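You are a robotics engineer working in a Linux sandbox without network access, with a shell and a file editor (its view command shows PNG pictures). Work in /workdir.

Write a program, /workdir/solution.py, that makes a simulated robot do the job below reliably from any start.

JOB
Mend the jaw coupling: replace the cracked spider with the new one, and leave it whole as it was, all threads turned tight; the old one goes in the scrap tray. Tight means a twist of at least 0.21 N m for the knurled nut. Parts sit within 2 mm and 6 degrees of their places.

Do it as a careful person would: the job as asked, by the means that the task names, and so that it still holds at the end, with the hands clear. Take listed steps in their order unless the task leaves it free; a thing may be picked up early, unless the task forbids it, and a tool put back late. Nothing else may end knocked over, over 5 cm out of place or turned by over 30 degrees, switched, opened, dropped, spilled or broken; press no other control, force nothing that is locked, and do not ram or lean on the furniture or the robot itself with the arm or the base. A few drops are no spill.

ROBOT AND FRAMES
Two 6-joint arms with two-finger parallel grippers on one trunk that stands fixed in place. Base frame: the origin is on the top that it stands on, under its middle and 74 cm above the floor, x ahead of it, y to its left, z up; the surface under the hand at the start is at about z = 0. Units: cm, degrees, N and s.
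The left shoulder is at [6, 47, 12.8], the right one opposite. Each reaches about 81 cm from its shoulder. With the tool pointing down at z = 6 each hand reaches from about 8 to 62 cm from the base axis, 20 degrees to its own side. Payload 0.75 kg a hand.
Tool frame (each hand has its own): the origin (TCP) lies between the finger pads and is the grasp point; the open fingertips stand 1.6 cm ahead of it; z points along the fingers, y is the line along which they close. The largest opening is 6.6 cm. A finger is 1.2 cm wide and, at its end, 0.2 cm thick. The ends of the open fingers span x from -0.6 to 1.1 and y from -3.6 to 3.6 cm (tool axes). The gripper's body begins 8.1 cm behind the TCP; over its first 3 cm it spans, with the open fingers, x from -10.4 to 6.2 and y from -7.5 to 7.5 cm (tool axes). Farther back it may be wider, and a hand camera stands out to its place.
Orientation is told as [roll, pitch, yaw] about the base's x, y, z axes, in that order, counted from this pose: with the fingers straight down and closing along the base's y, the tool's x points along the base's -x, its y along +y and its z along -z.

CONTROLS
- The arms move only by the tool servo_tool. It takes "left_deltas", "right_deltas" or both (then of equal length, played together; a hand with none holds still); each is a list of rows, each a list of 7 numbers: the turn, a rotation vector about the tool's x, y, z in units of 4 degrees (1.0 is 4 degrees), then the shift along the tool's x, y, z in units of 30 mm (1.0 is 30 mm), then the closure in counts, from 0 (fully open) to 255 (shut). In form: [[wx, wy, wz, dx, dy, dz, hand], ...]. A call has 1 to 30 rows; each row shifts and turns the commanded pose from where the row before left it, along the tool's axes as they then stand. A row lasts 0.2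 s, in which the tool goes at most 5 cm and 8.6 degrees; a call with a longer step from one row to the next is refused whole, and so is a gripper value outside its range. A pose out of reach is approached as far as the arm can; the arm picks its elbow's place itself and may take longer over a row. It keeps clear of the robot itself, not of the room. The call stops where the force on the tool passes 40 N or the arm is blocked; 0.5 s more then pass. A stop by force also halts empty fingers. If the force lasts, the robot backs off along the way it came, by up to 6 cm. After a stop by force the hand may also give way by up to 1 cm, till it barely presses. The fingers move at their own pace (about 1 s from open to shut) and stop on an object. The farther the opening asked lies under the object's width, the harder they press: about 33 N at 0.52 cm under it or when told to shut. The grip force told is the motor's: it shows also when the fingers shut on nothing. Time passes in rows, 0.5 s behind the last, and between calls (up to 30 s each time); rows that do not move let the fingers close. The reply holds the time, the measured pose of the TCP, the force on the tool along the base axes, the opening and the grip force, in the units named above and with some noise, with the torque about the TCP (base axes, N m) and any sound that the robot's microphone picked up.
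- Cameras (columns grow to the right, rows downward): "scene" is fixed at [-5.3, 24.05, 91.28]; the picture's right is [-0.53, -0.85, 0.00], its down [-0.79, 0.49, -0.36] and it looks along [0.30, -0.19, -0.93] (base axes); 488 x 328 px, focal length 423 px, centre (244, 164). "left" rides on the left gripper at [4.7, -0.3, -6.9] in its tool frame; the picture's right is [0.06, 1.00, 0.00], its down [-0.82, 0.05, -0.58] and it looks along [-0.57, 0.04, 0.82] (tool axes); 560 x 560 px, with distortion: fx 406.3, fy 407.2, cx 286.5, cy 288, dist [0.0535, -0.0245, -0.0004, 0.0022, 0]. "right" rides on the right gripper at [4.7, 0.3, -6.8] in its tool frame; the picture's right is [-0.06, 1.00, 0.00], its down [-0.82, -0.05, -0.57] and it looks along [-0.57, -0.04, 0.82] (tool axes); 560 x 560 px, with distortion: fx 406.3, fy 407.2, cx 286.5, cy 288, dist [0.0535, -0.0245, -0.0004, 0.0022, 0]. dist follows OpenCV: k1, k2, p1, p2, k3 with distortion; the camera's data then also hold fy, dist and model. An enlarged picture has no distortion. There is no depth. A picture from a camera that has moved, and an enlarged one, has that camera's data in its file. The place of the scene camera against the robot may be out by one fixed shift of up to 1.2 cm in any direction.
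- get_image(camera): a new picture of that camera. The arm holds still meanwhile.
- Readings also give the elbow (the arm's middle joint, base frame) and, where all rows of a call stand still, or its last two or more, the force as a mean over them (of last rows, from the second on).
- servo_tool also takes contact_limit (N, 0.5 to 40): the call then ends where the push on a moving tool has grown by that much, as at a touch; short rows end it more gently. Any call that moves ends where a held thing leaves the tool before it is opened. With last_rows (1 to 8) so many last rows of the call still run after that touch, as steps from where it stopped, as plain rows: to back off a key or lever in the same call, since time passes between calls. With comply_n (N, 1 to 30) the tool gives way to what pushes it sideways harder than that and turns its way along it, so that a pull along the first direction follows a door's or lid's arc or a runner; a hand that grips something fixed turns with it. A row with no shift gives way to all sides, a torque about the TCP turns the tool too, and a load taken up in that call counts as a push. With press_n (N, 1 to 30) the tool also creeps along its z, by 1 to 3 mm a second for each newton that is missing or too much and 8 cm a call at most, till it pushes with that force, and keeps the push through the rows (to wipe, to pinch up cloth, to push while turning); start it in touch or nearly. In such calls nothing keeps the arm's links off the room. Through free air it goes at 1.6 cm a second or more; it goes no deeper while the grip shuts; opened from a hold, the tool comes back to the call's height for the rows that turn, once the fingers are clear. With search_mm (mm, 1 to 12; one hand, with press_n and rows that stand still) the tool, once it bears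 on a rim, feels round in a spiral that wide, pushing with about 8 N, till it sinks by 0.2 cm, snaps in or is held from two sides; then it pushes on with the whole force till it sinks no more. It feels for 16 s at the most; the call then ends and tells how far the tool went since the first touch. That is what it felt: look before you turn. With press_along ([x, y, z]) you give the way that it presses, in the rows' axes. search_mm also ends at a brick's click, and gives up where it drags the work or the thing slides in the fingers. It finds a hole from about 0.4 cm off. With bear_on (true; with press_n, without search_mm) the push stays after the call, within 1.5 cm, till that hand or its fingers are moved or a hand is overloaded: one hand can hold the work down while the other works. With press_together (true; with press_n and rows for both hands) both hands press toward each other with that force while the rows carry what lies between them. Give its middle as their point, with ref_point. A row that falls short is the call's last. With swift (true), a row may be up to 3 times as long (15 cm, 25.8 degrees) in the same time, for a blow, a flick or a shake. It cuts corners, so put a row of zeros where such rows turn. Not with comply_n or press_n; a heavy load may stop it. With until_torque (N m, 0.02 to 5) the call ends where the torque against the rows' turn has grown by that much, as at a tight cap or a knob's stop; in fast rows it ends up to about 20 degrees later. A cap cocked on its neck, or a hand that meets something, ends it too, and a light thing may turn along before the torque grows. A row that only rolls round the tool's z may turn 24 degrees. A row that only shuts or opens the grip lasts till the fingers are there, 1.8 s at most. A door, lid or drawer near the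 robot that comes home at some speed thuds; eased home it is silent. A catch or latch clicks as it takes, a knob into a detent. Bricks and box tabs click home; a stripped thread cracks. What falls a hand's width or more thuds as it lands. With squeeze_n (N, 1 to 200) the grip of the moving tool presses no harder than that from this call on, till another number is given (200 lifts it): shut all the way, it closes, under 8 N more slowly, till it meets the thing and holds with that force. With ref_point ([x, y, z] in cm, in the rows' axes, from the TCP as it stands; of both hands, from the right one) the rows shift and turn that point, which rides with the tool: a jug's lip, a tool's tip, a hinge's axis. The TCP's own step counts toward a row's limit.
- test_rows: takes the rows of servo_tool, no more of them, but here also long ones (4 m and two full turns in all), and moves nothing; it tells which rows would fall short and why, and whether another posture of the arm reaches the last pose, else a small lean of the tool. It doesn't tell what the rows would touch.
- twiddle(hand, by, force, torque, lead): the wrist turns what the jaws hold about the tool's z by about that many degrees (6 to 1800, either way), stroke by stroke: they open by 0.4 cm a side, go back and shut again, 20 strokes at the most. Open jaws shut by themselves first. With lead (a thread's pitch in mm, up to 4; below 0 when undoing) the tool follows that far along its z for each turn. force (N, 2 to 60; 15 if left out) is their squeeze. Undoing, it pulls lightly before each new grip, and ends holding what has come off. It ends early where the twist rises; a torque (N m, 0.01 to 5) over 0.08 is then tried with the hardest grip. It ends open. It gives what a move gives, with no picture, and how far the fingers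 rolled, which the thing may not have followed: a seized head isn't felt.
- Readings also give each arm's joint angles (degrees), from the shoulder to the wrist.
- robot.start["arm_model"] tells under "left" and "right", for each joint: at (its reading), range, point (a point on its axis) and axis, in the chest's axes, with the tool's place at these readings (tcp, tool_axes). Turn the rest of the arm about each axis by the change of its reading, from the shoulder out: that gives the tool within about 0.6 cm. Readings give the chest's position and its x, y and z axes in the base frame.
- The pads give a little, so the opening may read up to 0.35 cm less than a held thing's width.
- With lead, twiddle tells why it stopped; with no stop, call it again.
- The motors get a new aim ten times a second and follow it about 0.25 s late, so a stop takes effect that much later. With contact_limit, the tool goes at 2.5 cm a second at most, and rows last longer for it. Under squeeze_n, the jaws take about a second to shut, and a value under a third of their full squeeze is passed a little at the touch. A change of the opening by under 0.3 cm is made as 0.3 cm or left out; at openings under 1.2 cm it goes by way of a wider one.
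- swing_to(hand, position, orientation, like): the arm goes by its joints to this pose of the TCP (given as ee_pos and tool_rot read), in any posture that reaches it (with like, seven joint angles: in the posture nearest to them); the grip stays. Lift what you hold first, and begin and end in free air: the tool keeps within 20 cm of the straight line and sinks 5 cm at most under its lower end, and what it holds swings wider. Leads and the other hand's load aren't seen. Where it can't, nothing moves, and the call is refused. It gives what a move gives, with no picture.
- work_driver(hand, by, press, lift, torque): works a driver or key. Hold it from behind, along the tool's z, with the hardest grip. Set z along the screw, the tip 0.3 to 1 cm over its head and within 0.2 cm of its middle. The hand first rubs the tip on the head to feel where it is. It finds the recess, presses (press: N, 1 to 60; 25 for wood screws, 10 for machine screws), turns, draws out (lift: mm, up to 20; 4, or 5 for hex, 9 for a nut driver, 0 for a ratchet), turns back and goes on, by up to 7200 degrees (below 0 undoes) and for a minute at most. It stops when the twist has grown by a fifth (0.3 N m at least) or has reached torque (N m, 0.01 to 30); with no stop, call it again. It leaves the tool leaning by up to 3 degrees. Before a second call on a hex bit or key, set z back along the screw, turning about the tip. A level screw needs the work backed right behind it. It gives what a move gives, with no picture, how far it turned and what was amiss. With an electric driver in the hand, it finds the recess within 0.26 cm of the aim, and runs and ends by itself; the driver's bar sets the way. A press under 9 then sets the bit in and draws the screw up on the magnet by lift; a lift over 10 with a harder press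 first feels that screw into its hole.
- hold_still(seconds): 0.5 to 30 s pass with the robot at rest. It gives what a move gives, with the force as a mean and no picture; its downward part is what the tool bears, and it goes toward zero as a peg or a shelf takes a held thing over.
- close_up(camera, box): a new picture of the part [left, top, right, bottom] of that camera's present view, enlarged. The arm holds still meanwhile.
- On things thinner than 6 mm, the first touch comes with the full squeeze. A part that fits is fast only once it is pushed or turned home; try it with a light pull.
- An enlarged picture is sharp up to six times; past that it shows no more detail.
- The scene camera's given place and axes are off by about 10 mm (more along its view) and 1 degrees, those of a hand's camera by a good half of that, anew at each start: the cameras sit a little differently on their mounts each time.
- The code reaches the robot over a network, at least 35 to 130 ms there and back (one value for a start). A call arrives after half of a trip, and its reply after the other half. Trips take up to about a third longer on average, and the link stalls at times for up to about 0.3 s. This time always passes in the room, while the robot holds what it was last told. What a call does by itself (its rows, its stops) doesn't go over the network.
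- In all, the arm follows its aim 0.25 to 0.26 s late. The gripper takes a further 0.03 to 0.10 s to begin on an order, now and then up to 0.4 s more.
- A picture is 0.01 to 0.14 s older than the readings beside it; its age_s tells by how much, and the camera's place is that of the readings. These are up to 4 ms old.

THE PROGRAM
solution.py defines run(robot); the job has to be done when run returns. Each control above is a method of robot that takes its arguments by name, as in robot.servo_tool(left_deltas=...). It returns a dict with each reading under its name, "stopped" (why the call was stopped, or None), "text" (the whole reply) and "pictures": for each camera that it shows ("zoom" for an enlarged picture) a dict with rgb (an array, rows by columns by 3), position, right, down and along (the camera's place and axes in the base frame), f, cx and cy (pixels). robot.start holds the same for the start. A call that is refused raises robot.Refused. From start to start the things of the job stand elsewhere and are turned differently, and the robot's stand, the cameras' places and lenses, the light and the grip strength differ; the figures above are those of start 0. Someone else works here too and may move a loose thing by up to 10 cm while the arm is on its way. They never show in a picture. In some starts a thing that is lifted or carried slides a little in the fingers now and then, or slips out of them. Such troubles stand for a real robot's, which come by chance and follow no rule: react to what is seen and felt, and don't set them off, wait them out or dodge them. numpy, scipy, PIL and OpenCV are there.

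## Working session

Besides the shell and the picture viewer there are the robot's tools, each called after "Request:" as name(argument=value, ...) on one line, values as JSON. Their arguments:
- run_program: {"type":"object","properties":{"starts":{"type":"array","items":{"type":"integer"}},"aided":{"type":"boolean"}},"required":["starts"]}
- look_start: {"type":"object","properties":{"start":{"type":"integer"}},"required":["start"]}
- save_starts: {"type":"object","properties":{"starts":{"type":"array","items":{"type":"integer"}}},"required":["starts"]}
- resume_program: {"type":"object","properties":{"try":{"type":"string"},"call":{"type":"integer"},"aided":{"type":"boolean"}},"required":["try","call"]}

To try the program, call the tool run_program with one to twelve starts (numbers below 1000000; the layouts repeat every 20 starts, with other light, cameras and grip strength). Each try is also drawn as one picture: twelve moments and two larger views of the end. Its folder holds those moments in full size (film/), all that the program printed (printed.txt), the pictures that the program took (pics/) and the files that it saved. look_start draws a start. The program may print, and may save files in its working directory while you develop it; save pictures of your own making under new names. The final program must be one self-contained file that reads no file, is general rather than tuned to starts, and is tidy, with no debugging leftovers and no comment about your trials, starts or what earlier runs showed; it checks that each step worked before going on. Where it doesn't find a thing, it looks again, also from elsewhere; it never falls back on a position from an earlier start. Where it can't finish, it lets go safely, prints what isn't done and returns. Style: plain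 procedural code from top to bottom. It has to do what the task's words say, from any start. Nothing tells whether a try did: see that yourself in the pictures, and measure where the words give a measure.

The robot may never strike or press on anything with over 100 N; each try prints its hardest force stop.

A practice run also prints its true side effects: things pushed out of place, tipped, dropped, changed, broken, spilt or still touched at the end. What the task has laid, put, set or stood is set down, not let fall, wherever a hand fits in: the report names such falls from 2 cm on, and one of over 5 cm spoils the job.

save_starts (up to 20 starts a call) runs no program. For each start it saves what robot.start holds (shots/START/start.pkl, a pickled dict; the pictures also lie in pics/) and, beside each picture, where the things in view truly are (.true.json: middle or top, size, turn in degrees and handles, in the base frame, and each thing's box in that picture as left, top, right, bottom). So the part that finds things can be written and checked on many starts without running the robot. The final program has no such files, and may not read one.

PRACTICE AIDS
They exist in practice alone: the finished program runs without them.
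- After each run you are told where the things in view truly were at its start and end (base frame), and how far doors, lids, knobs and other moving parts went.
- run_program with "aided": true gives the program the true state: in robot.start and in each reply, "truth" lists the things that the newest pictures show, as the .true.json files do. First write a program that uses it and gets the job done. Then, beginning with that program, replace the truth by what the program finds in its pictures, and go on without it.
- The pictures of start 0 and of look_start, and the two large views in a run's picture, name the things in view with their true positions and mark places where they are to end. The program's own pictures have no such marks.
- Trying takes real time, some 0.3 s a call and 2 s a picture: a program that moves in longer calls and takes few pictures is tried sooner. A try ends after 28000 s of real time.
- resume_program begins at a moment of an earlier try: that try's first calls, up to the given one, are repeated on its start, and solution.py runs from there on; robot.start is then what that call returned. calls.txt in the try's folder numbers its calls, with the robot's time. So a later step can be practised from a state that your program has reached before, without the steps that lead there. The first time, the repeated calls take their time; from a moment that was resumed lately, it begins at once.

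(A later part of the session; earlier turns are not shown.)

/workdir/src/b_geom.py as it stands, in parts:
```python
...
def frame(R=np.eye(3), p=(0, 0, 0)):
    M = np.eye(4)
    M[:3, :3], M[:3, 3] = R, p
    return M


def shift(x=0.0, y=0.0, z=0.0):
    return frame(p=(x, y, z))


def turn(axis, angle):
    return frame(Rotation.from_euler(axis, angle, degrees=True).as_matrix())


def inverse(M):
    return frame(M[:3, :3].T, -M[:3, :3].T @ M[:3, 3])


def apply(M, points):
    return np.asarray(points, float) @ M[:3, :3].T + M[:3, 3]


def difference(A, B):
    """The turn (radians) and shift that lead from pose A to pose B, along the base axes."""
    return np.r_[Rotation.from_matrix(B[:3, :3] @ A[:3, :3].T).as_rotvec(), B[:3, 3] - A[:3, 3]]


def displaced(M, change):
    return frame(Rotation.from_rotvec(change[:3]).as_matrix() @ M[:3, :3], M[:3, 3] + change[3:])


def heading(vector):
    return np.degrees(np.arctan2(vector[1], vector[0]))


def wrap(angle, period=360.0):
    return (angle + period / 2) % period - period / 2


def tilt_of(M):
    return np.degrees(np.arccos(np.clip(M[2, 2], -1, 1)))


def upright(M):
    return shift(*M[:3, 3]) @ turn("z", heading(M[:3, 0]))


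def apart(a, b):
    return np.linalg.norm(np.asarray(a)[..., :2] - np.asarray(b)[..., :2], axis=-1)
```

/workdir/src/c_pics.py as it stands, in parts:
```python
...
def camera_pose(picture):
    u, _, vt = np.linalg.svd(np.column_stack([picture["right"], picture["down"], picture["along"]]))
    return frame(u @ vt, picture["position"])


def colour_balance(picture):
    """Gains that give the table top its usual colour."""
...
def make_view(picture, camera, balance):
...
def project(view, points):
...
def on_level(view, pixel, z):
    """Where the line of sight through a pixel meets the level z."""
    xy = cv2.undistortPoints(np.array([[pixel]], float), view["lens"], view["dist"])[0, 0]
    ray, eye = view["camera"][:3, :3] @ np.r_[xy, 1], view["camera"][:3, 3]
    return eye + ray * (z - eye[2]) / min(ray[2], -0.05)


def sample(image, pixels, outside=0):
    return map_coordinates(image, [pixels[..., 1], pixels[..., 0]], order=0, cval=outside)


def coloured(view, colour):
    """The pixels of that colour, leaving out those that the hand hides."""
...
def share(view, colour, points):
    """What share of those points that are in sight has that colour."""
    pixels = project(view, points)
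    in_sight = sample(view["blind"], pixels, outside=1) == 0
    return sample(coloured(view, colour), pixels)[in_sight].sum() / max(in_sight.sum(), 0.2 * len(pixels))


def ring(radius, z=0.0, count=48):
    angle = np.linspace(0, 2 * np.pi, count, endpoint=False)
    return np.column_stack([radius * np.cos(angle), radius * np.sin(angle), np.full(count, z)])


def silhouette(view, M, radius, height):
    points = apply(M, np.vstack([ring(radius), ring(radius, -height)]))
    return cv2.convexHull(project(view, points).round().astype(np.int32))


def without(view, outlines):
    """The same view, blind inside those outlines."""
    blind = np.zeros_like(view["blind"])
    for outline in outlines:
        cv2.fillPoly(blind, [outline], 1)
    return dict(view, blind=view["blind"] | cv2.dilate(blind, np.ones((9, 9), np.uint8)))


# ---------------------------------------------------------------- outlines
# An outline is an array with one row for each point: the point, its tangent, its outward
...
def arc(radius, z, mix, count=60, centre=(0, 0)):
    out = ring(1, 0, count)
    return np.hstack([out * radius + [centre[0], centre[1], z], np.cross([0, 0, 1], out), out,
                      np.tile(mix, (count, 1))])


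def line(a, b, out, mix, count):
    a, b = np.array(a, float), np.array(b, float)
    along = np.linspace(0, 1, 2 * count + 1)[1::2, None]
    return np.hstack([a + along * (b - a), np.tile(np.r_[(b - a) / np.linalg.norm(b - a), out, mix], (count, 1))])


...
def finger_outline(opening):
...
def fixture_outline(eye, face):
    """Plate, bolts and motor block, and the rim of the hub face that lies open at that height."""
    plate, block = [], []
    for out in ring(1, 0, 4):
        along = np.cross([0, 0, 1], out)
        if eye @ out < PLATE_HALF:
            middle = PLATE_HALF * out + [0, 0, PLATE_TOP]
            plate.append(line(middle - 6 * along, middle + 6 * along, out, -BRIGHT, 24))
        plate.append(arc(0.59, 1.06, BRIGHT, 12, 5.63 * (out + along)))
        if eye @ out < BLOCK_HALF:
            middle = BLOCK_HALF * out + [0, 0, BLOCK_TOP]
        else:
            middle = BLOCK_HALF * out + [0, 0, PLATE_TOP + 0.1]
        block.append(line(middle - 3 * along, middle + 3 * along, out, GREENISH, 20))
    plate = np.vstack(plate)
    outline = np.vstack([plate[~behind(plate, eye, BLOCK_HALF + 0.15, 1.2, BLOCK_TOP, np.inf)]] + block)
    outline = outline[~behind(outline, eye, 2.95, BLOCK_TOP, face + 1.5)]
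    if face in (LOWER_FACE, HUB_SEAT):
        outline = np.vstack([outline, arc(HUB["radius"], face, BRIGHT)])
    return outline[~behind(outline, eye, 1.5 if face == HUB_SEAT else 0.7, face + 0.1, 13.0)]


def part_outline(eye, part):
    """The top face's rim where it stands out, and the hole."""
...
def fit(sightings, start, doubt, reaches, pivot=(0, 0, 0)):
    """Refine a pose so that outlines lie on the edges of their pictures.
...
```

```bash
cd /workdir; python - <<'E'
s=open('src/c_pics.py').read()
s=s.replace('''        if eye @ out < PLATE_HALF:
            middle = PLATE_HALF * out + [0, 0, PLATE_TOP]
            plate.append(line(middle - 6 * along, middle + 6 * along, out, -BRIGHT, 24))
        plate.append(arc(0.59, 1.06, BRIGHT, 12, 5.63 * (out + along)))
        if eye @ out < BLOCK_HALF:
            middle = BLOCK_HALF * out + [0, 0, BLOCK_TOP]
        else:
            middle = BLOCK_HALF * out + [0, 0, PLATE_TOP + 0.1]
        block.append(line(middle - 3 * along, middle + 3 * along, out, GREENISH, 20))
''','''        plate.append(arc(0.59, 1.06, BRIGHT, 16, 5.63 * (out + along)))
        if eye @ out < PLATE_HALF:
            middle = PLATE_HALF * out + [0, 0, PLATE_TOP]
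            plate.append(line(middle - 6 * along, middle + 6 * along, out, -BRIGHT, 24))
        if eye @ out < BLOCK_HALF:
            middle = BLOCK_HALF * out + [0, 0, BLOCK_TOP]
            block.append(line(middle - 3 * along, middle + 3 * along, out, GREENISH, 20))
''')
s=s.replace('''# ---------------------------------------------------------------- outlines''','''def finger_covers(view, tool, opening):
    """The polygons that the two fingers take up in their own camera's picture."""
    covers = []
    for side in (1, -1):
        tip, inner, outer = [project(view, apply(tool, (np.array(edge) + [0, opening / 2, 0]) * [1, side, 1]))
                             for edge in FINGER_EDGES]
        corners = [tip[0] + 0.25 * (tip[0] - tip[1]), tip[1] + 0.2 * (tip[1] - tip[0]),
                   inner[0] + 3 * (inner[1] - inner[0]), [280 + side * 900, 1000],
                   outer[0] + 5 * (outer[1] - outer[0]), outer[0]]
        covers.append(np.round(corners).astype(np.int32))
    return covers


# ---------------------------------------------------------------- outlines''')
open('src/c_pics.py','w').write(s)
E
cat > src/a_const.py <<'E'
# Mixes of red, green and blue that show an edge, and ranges of hue, saturation and value.
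BRIGHT = np.array([1, 1, 1]) / 3
GREENISH = np.array([-1.0, 1.0, 0.0])
REDDISH = np.array([1.0, -1.0, 0.0])
WARM = np.array([1.0, 0.0, -1.0])
COLOURS = {
    "table": ((188, 224), (0.1, 0.45), (0.25, 0.85)),
    "white": ((0, 360), (0.0, 0.24), (0.58, 9.0)),
    "green": ((150, 186), (0.42, 1.0), (0.1, 0.7)),
    "yellow": ((34, 56), (0.5, 1.0), (0.25, 9.0)),
    "brown": ((14, 34), (0.45, 1.0), (0.08, 0.55)),
    "red": ((-14, 13), (0.45, 1.0), (0.15, 9.0)),
}

# The fixture, from the middle of its foot, and the scrap tray.
PLATE_HALF, PLATE_TOP = 6.57, 0.8
BLOCK_HALF, BLOCK_TOP = 3.6, 4.29
LOWER_FACE, JAW_TOP, STUD_TOP = 7.4, 8.7, 12.6
SPIDER_SEAT, HUB_SEAT, NUT_SEAT = 8.9, 11.1, 12.3
THREAD_LENGTH = 0.7
TIGHT = 0.3
TRAY_HALF, TRAY_RIM, TRAY_FLOOR = (7.5, 6.0), 3.0, 0.4

# The parts. bore is how far the hole reaches down, grip how far under the top the pads take hold.
SPIDER_LEG = [(1.15, -0.32, 0), (2.62, -0.62, 0), (2.82, -0.46, 0), (2.82, 0.46, 0), (2.62, 0.62, 0), (1.15, 0.32, 0)]
NUT = dict(name="nut", colour="yellow", mix=WARM, radius=1.44, hole=0.5, height=1.2, bore=1.2,
           legs=0, grip=0.3, seat=NUT_SEAT, rests_on=HUB_SEAT)
HUB = dict(name="upper hub", colour="white", mix=BRIGHT, radius=2.67, hole=0.62, height=3.45, bore=2.15,
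           legs=0, grip=1.0, seat=HUB_SEAT, rests_on=SPIDER_SEAT)
OLD = dict(name="cracked spider", colour="brown", mix=WARM, radius=2.82, hole=0.68, height=1.5, bore=1.5,
           legs=6, grip=0.55, seat=SPIDER_SEAT, rests_on=LOWER_FACE)
NEW = dict(OLD, name="new spider", colour="red", mix=REDDISH)

# The tip, inner and outer edge of a shut finger as its camera sees them, in the tool's frame.
FINGER_EDGES = [((0.72, 0, 1.606), (-0.03, 0, 1.606)),
                ((-0.362, 0.055, 1.0), (-2.397, 0.62, -4.5)),
                ((0.957, 0.462, 1.0), (1.441, 1.574, -1.5))]
WIDE_OPEN = 6.6
WRIST_TO_TOOL, WRIST_REACH = 20.0, 59.6
JOINT_FRICTION = np.radians([0.3, 0.6, 0.35, 0.2, 0.2, 0.2])
DOWN = np.diag([-1.0, 1.0, -1.0, 1.0])

# The table top, cell by cell.
CELLS = np.stack(np.meshgrid(np.arange(0.0, 65), np.arange(-48.0, 49), [0.0], indexing="ij"), -1)[:, :, 0]

world = {}


class Mishap(Exception):
    """A step went wrong and can be tried again."""


class Unfinished(Exception):
    """The job cannot be finished."""

E
cat > src/d_motion.py <<'E'

# ---------------------------------------------------------------- moving an arm

def make_arm(side):
    start = world["robot"].start
    model = start["arm_model"][side]
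    arm = dict(side=side, sign=1 if side == "left" else -1, model=model, closure=0, holds=None,
               shoulder=np.add(start["chest position"], model["point"][1]),
               skew=np.eye(4), offset=np.zeros(3), band=JOINT_FRICTION.copy(), play=np.zeros(6))
    take_readings(arm, start)
    arm["aim"] = arm["read"]
    arm["given_mount"] = inverse(arm["read"]) @ camera_pose(start["pictures"][side])
    return arm


def take_readings(arm, reply):
    side = arm["side"]
    turned = Rotation.from_euler("xyz", reply[side + "_tool_rot"], degrees=True).as_matrix()
    arm["read"] = frame(turned, reply[side + "_ee_pos"]) @ DOWN
    arm["joints"], arm["opening"] = reply[side + "_joint angles"], reply[side + "_opening"]


def bearing(arm, point):
    return heading(np.asarray(point)[:2] - arm["shoulder"][:2])


def hand_pose(point, yaw, lean=0.0):
    """The hand pointing down, its fingers leaning away from its camera by that much."""
    return shift(*point) @ turn("z", yaw) @ turn("y", -lean) @ DOWN


def yaw_of(hand):
    return heading(hand[:3, 1]) - 90


def true_pose(arm, read=None):
    """Where the hand truly is: its reading, put right by what its camera has seen."""
    read = arm["read"] if read is None else read
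    waist = turn("z", bearing(arm, read[:3, 3]))
    return frame((waist @ arm["skew"] @ waist.T @ read)[:3, :3], read[:3, 3] + arm["offset"])


def as_read(arm, pose):
    place = pose[:3, 3] - arm["offset"]
    waist = turn("z", bearing(arm, place))
    return frame((waist @ arm["skew"].T @ waist.T @ pose)[:3, :3], place)


def jacobian(arm):
    """The turn and shift of the tool for one radian of each joint."""
    model, M, columns = arm["model"], shift(*world["robot"].start["chest position"]), []
    for axis, point, at, angle in zip(model["axis"], model["point"], model["at"], arm["joints"]):
        if np.any(axis):
            direction = M[:3, :3] @ axis
            columns.append(np.r_[direction, np.cross(direction, arm["read"][:3, 3] - apply(M, point))])
            R = Rotation.from_rotvec(np.radians(angle - at) * np.array(axis)).as_matrix()
            M = M @ frame(R, point - R @ point)
    return np.column_stack(columns)


def in_joints(arm, change):
    J = jacobian(arm)
    return np.linalg.solve(J.T @ J + 1e-4 * np.eye(6), J.T @ change)


def send(arm, rows, **options):
    """Play rows, follow the commanded pose and notice a part that leaves the fingers."""
    aim, read = arm["aim"], arm["read"]
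    for first in range(0, len(rows), 30):
        batch = [[float(value) for value in row] + [arm["closure"]] for row in rows[first:first + 30]]
        reply = world["robot"].servo_tool(**{arm["side"] + "_deltas": batch}, **options)
        take_readings(arm, reply)
        for row in batch:
            arm["aim"] = arm["aim"] @ frame(Rotation.from_rotvec(np.radians(4) * np.array(row[:3])).as_matrix(),
                                            3 * np.array(row[3:6]))
        if reply["stopped"] or "out of reach" in reply["text"]:
            arm["aim"] = arm["read"]
            break
    left_behind = in_joints(arm, difference(arm["read"], arm["aim"]) - difference(read, aim))
    arm["strain"] = arm["play"] + left_behind
    arm["play"] = np.clip(arm["strain"], -arm["band"], arm["band"])
    if arm["holds"] and arm["opening"] < 2 * arm["holds"]["radius"] - 1.0:
        part, arm["holds"] = arm["holds"], None
        world["poses"][part["name"]] = upright(true_pose(arm, read) @ arm["in_hand"])
        raise Mishap(f"the {part['name']} slipped out of the fingers")
    return reply


def rows_for(arm, change, spin=0.0, pace=2.5):
    """Rows that turn and shift the commanded pose, and besides spin it about the vertical."""
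    count = int(np.ceil(max(np.linalg.norm(change[3:]) / pace,
                            (np.degrees(np.linalg.norm(change[:3])) + abs(spin)) / 8, 1)))
    rows, last = [], arm["aim"]
    for part in np.arange(1, count + 1) / count:
        pose = displaced(arm["aim"], part * change)
        pose[:3, :3] = turn("z", part * spin)[:3, :3] @ pose[:3, :3]
        step = difference(np.eye(4), inverse(last) @ pose)
        rows.append(np.r_[np.degrees(step[:3]) / 4, step[3:] / 3])
        last = pose
    return rows


def within_reach(arm, pose):
    """The pose, drawn toward the shoulder as far as it is out of reach."""
    wrist = apply(as_read(arm, pose), [0, 0, -WRIST_TO_TOOL]) - arm["shoulder"]
    out = np.hypot(wrist[0], wrist[1])
    excess = max(out - np.sqrt(max(WRIST_REACH ** 2 - wrist[2] ** 2, 1)), 0)
    return shift(*(-excess / out * wrist[:2])) @ pose


def move(arm, goal, pace=2.5):
    """Go straight to a pose, turning the way round that the wrist allows."""
    goal, now = as_read(arm, within_reach(arm, goal)), arm["read"]
    waists = [bearing(arm, pose[:3, 3]) for pose in (now, goal)]
    spin = waists[1] + wrap(yaw_of(goal) - waists[1]) - waists[0] - wrap(yaw_of(now) - waists[0])
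    unspun = frame((turn("z", -spin) @ goal)[:3, :3], goal[:3, 3])
    if send(arm, rows_for(arm, difference(now, unspun), spin, pace))["stopped"]:
        raise Mishap(f"the {arm['side']} arm was stopped on its way")


def nudge(arm, change, learn=False):
    """Make a small move. Each joint that has to reverse is also told the way it loses to friction."""
    wanted = in_joints(arm, change)
    way = np.sign(wanted) * (np.abs(wanted) > np.radians(0.03))
    extra = np.abs(way) * (way * arm["band"] - arm["play"])
    send(arm, rows_for(arm, change + jacobian(arm) @ extra, pace=0.8))
    if learn:
        surplus = (way * arm["strain"] - arm["band"]) * (np.abs(extra) > arm["band"])
        arm["band"] = np.clip(arm["band"] + 0.35 * surplus, 0.3 * JOINT_FRICTION, 2.5 * JOINT_FRICTION)
        arm["play"] = np.where(way != 0, way * arm["band"], np.clip(arm["play"], -arm["band"], arm["band"]))


def settle(arm, goal, tolerance=0.05, tries=6):
    """Close in on a pose near by, through free air."""
    goal = as_read(arm, goal)
    for _ in range(tries):
        error = difference(arm["read"], goal)
        askew = np.degrees(np.linalg.norm(error[:3])) > 8 * tolerance
        if np.hypot(error[3], error[4]) < tolerance and abs(error[5]) < 2 * tolerance and not askew:
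            return
        nudge(arm, error * np.repeat([askew, 1], 3), learn=True)


def climb(arm, height, give=0.5, step=0.5):
    """Go straight up or down to a height, or till the hand stays behind by `give` because it
    bears on something. Tells whether it got there."""
    way, behind_by = np.sign(height - true_pose(arm)[2, 3]), 0.0
    while behind_by < give:
        before = true_pose(arm)[2, 3]
        stride = min(step, way * (height - before))
        if stride < 0.08:
            return True
        stride = max(stride, 0.15)
        nudge(arm, np.array([0, 0, 0, 0, 0, way * stride]))
        gained = way * (true_pose(arm)[2, 3] - before)
        behind_by = 0.0 if gained > 0.7 * stride else behind_by + stride - gained
    send(arm, rows_for(arm, np.array([0, 0, 0, 0, 0, -way * behind_by])))
    return False


def set_opening(arm, opening, **options):
    arm["closure"] = int(round(255 * (1 - min(opening, WIDE_OPEN) / WIDE_OPEN)))
    send(arm, [np.zeros(6)] * 2, **options)


def travel(arm, goal):
    """Up, across and down; over the coupling where the way leads past it."""
    now = true_pose(arm)
    hanging = arm["holds"]["height"] + 0.7 if arm["holds"] else 1.8
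    way = np.linspace(now[:3, 3], goal[:3, 3], 40)
    floor = TRAY_RIM + 2.0
    if "fixture" not in world or apart(way, world["fixture"][:3, 3]).min() < 11:
        floor = STUD_TOP + 1.0
    level = max(floor + hanging, min(now[2, 3], goal[2, 3]))
    if apart(now[:3, 3], goal[:3, 3]) > 2.5 or abs(wrap(yaw_of(goal) - yaw_of(now))) > 20:
        if now[2, 3] < max(level, goal[2, 3]) - 0.7:
            move(arm, shift(z=max(level, goal[2, 3]) + 0.5 - now[2, 3]) @ now)
        if goal[2, 3] < max(level, now[2, 3]) - 0.7:
            move(arm, shift(z=max(level, min(now[2, 3], 20)) - goal[2, 3]) @ goal)
    move(arm, goal)


def go_home(arm):
    home = hand_pose((24, 43 * arm["sign"], 24), 0)
    if apart(true_pose(arm)[:3, 3], home[:3, 3]) > 3:
        travel(arm, home)


def use(arm):
    """Put the other arm out of the way."""
    for other in world["arms"]:
        if other is not arm:
            go_home(other)
    return arm

E
cat > src/e_look.py <<'E'

# ---------------------------------------------------------------- looking

def hand_picture(arm):
    return world["robot"].get_image(camera=arm["side"])["pictures"][arm["side"]]


def calibrate_camera(arm):
    """Find where the camera sits on its hand from how it sees the fingers against the bare table."""
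    for x, lean in ((25, -25), (21, -35), (29, -30)):
        travel(arm, hand_pose((x, 44 * arm["sign"], 18), 0, lean))
        sightings = []
        for opening in (3.0, WIDE_OPEN):
            set_opening(arm, opening)
            picture = hand_picture(arm)
            arm["balance"] = colour_balance(picture)
            outline = finger_outline(arm["opening"])
            sightings.append((make_view(picture, np.eye(4), arm["balance"]), lambda eye, outline=outline: outline))
        tool, quality = fit(sightings, inverse(arm["given_mount"]), (1, 1, 0.8), (70, 40, 15, 6, 3, 2),
                            pivot=arm["given_mount"][:3, 3])
        if quality > 0.8:
            arm["mount"] = inverse(tool)
            return
    raise Unfinished(f"the {arm['side']} camera does not show its fingers clearly")


def look(arm):
    picture = hand_picture(arm)
    arm["read"] = camera_pose(picture) @ inverse(arm["given_mount"])
    tool = true_pose(arm)
    view = make_view(picture, tool @ arm["mount"], arm["balance"])
    return without(view, finger_covers(view, tool, arm["opening"]))


def look_at_scene():
    picture = world["robot"].get_image(camera="scene")["pictures"]["scene"]
    return make_view(picture, camera_pose(picture), colour_balance(picture))


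def lookouts():
    """Views of the whole work place, one after the other: the scene camera, then the hands'."""
    use(None)
    yield look_at_scene()
    for stations in (((12, 20), (28, 20)), ((20, 7), (38, 24), (14, 33))):
        for arm in world["arms"]:
            for x, y in stations:
                travel(use(arm), hand_pose((x, y * arm["sign"], 28), 0))
                yield look(arm)


def blobs(view, colour, radius, top, height):
    """Places on the table where a patch of that colour has about that size, the likeliest first."""
    mask = cv2.morphologyEx(coloured(view, colour), cv2.MORPH_CLOSE, np.ones((3, 3), np.uint8))
    _, _, stats, middles = cv2.connectedComponentsWithStats(mask)
    found = []
    for (_, _, width, length, area), middle in zip(stats[1:], middles[1:]):
        if area < 15:
            continue
        place = on_level(view, middle, top - height / 2)
        if not (2 < place[0] < 62 and abs(place[1]) < 48):
            continue
        M = shift(place[0], place[1], top)
        expected = silhouette(view, M, radius, height)
        size = area / max(cv2.contourArea(expected), 1)
        if 0.12 < size < 1.8 and max(width, length) < 1.6 * max(cv2.boundingRect(expected)[2:]):
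            around = apply(shift(place[0], place[1]), np.vstack([ring(radius + 1.5), ring(2 * radius + 3)]))
            score = min(size, 0.6) + share(view, "table", around) - 2 * share(view, "white", around)
            if score > 0.3:
                found.append((score, M))
    return [M for _, M in sorted(found, key=lambda entry: -entry[0])]


def best_fit(view, outline_from, starts, doubt, accept, pivot=(0, 0, 0)):
    """The best acceptable fit from any of the starts, or None."""
    best, best_quality = None, 0.0
    for start in starts:
        distance = np.linalg.norm(start[:3, 3] + pivot - view["camera"][:3, 3])
        reach = float(np.clip(view["lens"][0, 0] * 0.5 / distance, 6, 24))
        M, quality = fit([(view, outline_from)], start, doubt, (reach, reach / 2, max(reach / 4, 3), 2.5, 2), pivot)
        if quality > best_quality and accept(M, quality):
            best, best_quality = M, quality
        if best_quality > 0.72:
            break
    return best


def scattered(M, spacing, heights=(0,)):
    for z in heights:
        yield shift(z=z) @ M
        for point in ring(spacing, z, 6):
            yield shift(*point) @ M


def fit_fixture(view, starts, face, doubt):
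    def accept(M, quality):
        top = apply(M, ring(3.3, BLOCK_TOP))
        return quality > 0.5 and share(view, "green", top) > 0.15 and tilt_of(M) < 12

    return best_fit(view, lambda eye: fixture_outline(eye, face), starts, doubt, accept, (0, 0, HUB_SEAT))


def anchor(arm, view, face, seen=None):
    """Put the arm's readings right by the fixture, which never moves. Gives the view, put right too."""
    if seen is None:
        seen = fit_fixture(view, scattered(world["fixture"], 0.5), face, (0.5, 0.5, 0.4))
    if seen is None:
        return view
    tool = world["fixture"] @ inverse(seen) @ true_pose(arm)
    waist = turn("z", bearing(arm, arm["read"][:3, 3]))
    arm["skew"] = waist.T @ frame(tool[:3, :3] @ arm["read"][:3, :3].T) @ waist
    arm["offset"] = tool[:3, 3] - arm["read"][:3, 3]
    return dict(view, camera=tool @ arm["mount"])


def meet_fixture(arm, guess):
    """Look at the supposed fixture from near by and, if it is there, anchor the arm to it."""
    for _ in range(2):
        yaw = bearing(arm, guess[:3, 3])
        travel(use(arm), hand_pose(apply(shift(*guess[:2, 3]) @ turn("z", yaw), [-5, 0, 20]), yaw))
        view = look(arm)
        near = [M for M in blobs(view, "green", BLOCK_HALF * 1.2, BLOCK_TOP, 2.0) if apart(M[:3, 3], guess[:3, 3]) < 12]
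        starts = [start @ turn("z", angle) for angle in (0, 15, -15, 30, -30, 45) for M in near[:1]
                  for spacing in (0.9, 1.8)
                  for start in scattered(shift(*M[:2, 3]) @ frame(guess[:3, :3]), spacing)]
        seen = fit_fixture(view, starts, HUB_SEAT, (4, 6, 1.5))
        if seen is not None:
            if "fixture" not in world:
                place = apply(seen, [0, 0, HUB_SEAT])
                world["fixture"] = shift(place[0], place[1]) @ frame(upright(seen)[:3, :3])
            anchor(arm, view, HUB_SEAT, seen)
            return True
        if not near:
            break
        guess = near[0]
    return False


def find_fixture():
    for view in lookouts():
        for guess in blobs(view, "green", BLOCK_HALF * 1.2, BLOCK_TOP, 3.0)[:2]:
            first, second = by_nearness(guess[:3, 3])
            if meet_fixture(first, guess):
                if not meet_fixture(second, world["fixture"]):
                    print(f"The {second['side']} camera did not make out the coupling at first sight.")
                return
    raise Unfinished("the coupling is nowhere to be seen")


def fit_part(view, part, starts, tilt_doubt=3.0):
    def accept(M, quality):
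        face = apply(M, np.vstack([ring(0.5 * part["radius"] if part["radius"] < 2 else 0.95), ring(0.7 * part["radius"])]))
        return quality > 0.5 and share(view, part["colour"], face) > 0.4

    turns = (0, 20, 40) if part["legs"] else (0,)
    starts = (start @ turn("z", angle) for start in starts for angle in turns)
    return best_fit(view, lambda eye: part_outline(eye, part), starts,
                    (tilt_doubt, 10 if part["legs"] else 0.01, 1.0), accept)


def on_shaft(M):
    return apart(M[:3, 3], world["fixture"][:3, 3]) < 1.5 and M[2, 3] > LOWER_FACE


def see_part(arm, part, guess):
    """One look at a part that is expected at a pose. Gives its pose, or None."""
    view = look(arm)
    if on_shaft(guess):
        view = anchor(arm, view, world["open_face"])
        heights = np.arange(part["seat"], STUD_TOP + part["bore"] + 0.5, 0.7) - guess[2, 3]
        starts = [guess] + [shift(z=z) @ guess for z in heights] + list(scattered(guess, 0.5))
    else:
        starts = [guess]
    for top in (part["height"], part["height"] + PLATE_TOP):
        for place in blobs(view, part["colour"], part["radius"], top, 0.0 if part is HUB else 0.7)[:2]:
            starts += scattered(place @ frame(guess[:3, :3]), 0.5)
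    M = fit_part(view, part, starts)
    if M is None or (part is HUB and on_shaft(M)) and M[2, 3] < SPIDER_SEAT:
        return None
    world["poses"][part["name"]] = M
    return M


def see_in_hand(arm):
    """Measure how the held part sits in the fingers. Gives the view, blind where that part is."""
    part, view, tool = arm["holds"], look(arm), true_pose(arm)
    expected = tool @ arm["in_hand"]
    starts = [displaced(expected, np.r_[np.radians(tip) * tool[:3, 1], x * tool[:3, 0] + z * tool[:3, 2]])
              for tip in (0, -15, 15) for z in (0, 0.5, -0.5, 1.0) for x in (0, -0.5, 0.5)]
    M = fit_part(view, part, starts)
    if M is not None and abs(apply(inverse(tool), M[:3, 3])[1]) < 0.6:
        arm["in_hand"] = inverse(tool) @ M
    return without(view, [silhouette(view, tool @ arm["in_hand"], part["radius"] + 0.1, part["height"])])


def see_tray(view, guess):
    """The pose of the tray near a guess: the rectangle that best covers the yellow that is in sight."""
    steps = np.arange(-60, 61) * 0.4
    points = np.stack(np.meshgrid(steps + guess[0, 3], steps + guess[1, 3], [TRAY_RIM / 2], indexing="ij"), -1)[:, :, 0]
    pixels = project(view, points.reshape(-1, 3)).reshape(len(steps), len(steps), 2)
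    in_sight = sample(view["blind"], pixels, outside=1) == 0
    evidence = np.float32(in_sight * np.where(sample(coloured(view, "yellow"), pixels) > 0, 1, -0.7))
    best, best_score = None, 100.0
    for yaw in heading(guess[:3, 0]) + np.arange(0, 180, 7.5):
        local = apply(inverse(shift(*guess[:2, 3]) @ turn("z", yaw)), points[35:-35, 35:-35])
        inside = np.float32((np.abs(local[..., :2]) < TRAY_HALF).all(-1))
        score = cv2.filter2D(evidence, -1, inside, borderType=cv2.BORDER_CONSTANT) - 0.5 * apart(points, guess[:3, 3])
        if score.max() > best_score:
            best_score = score.max() + 2
            best = shift(*points.reshape(-1, 3)[score.argmax(), :2]) @ turn("z", yaw)
    return best


def survey():
    """Map the bare table and what stands on it, and find the tray and the new spider."""
    free, pale = np.zeros((2,) + CELLS.shape[:2], bool)
    for number, view in enumerate(lookouts()):
        if number > 0:
            pixels = project(view, CELLS.reshape(-1, 3)).reshape(CELLS.shape[:2] + (2,))
            free |= sample(coloured(view, "table"), pixels) > 0
            pale |= sample(coloured(view, "white"), pixels) > 0
        if "tray" not in world["poses"]:
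            note_tray(view)
        if NEW["name"] not in world["poses"]:
            for M in blobs(view, NEW["colour"], NEW["radius"], NEW["height"], NEW["height"])[:1]:
                world["poses"][NEW["name"]] = M
        if number >= 4 and "tray" in world["poses"] and NEW["name"] in world["poses"]:
            break
    tall = pale & ~free & (apart(CELLS, world["fixture"][:3, 3]) > 10)
    world["tall"] = CELLS[cv2.morphologyEx(np.uint8(tall), cv2.MORPH_OPEN, np.ones((2, 2), np.uint8)) > 0]
    world["free"] = free
    if "tray" not in world["poses"]:
        raise Unfinished("the scrap tray is nowhere to be seen")


def note_tray(view):
    for guess in blobs(view, "yellow", TRAY_HALF[0], TRAY_RIM, TRAY_RIM)[:1]:
        tray = see_tray(view, guess)
        if tray is not None:
            world["poses"]["tray"] = tray
            return True
    return False

E
```

```text
(no output)
```

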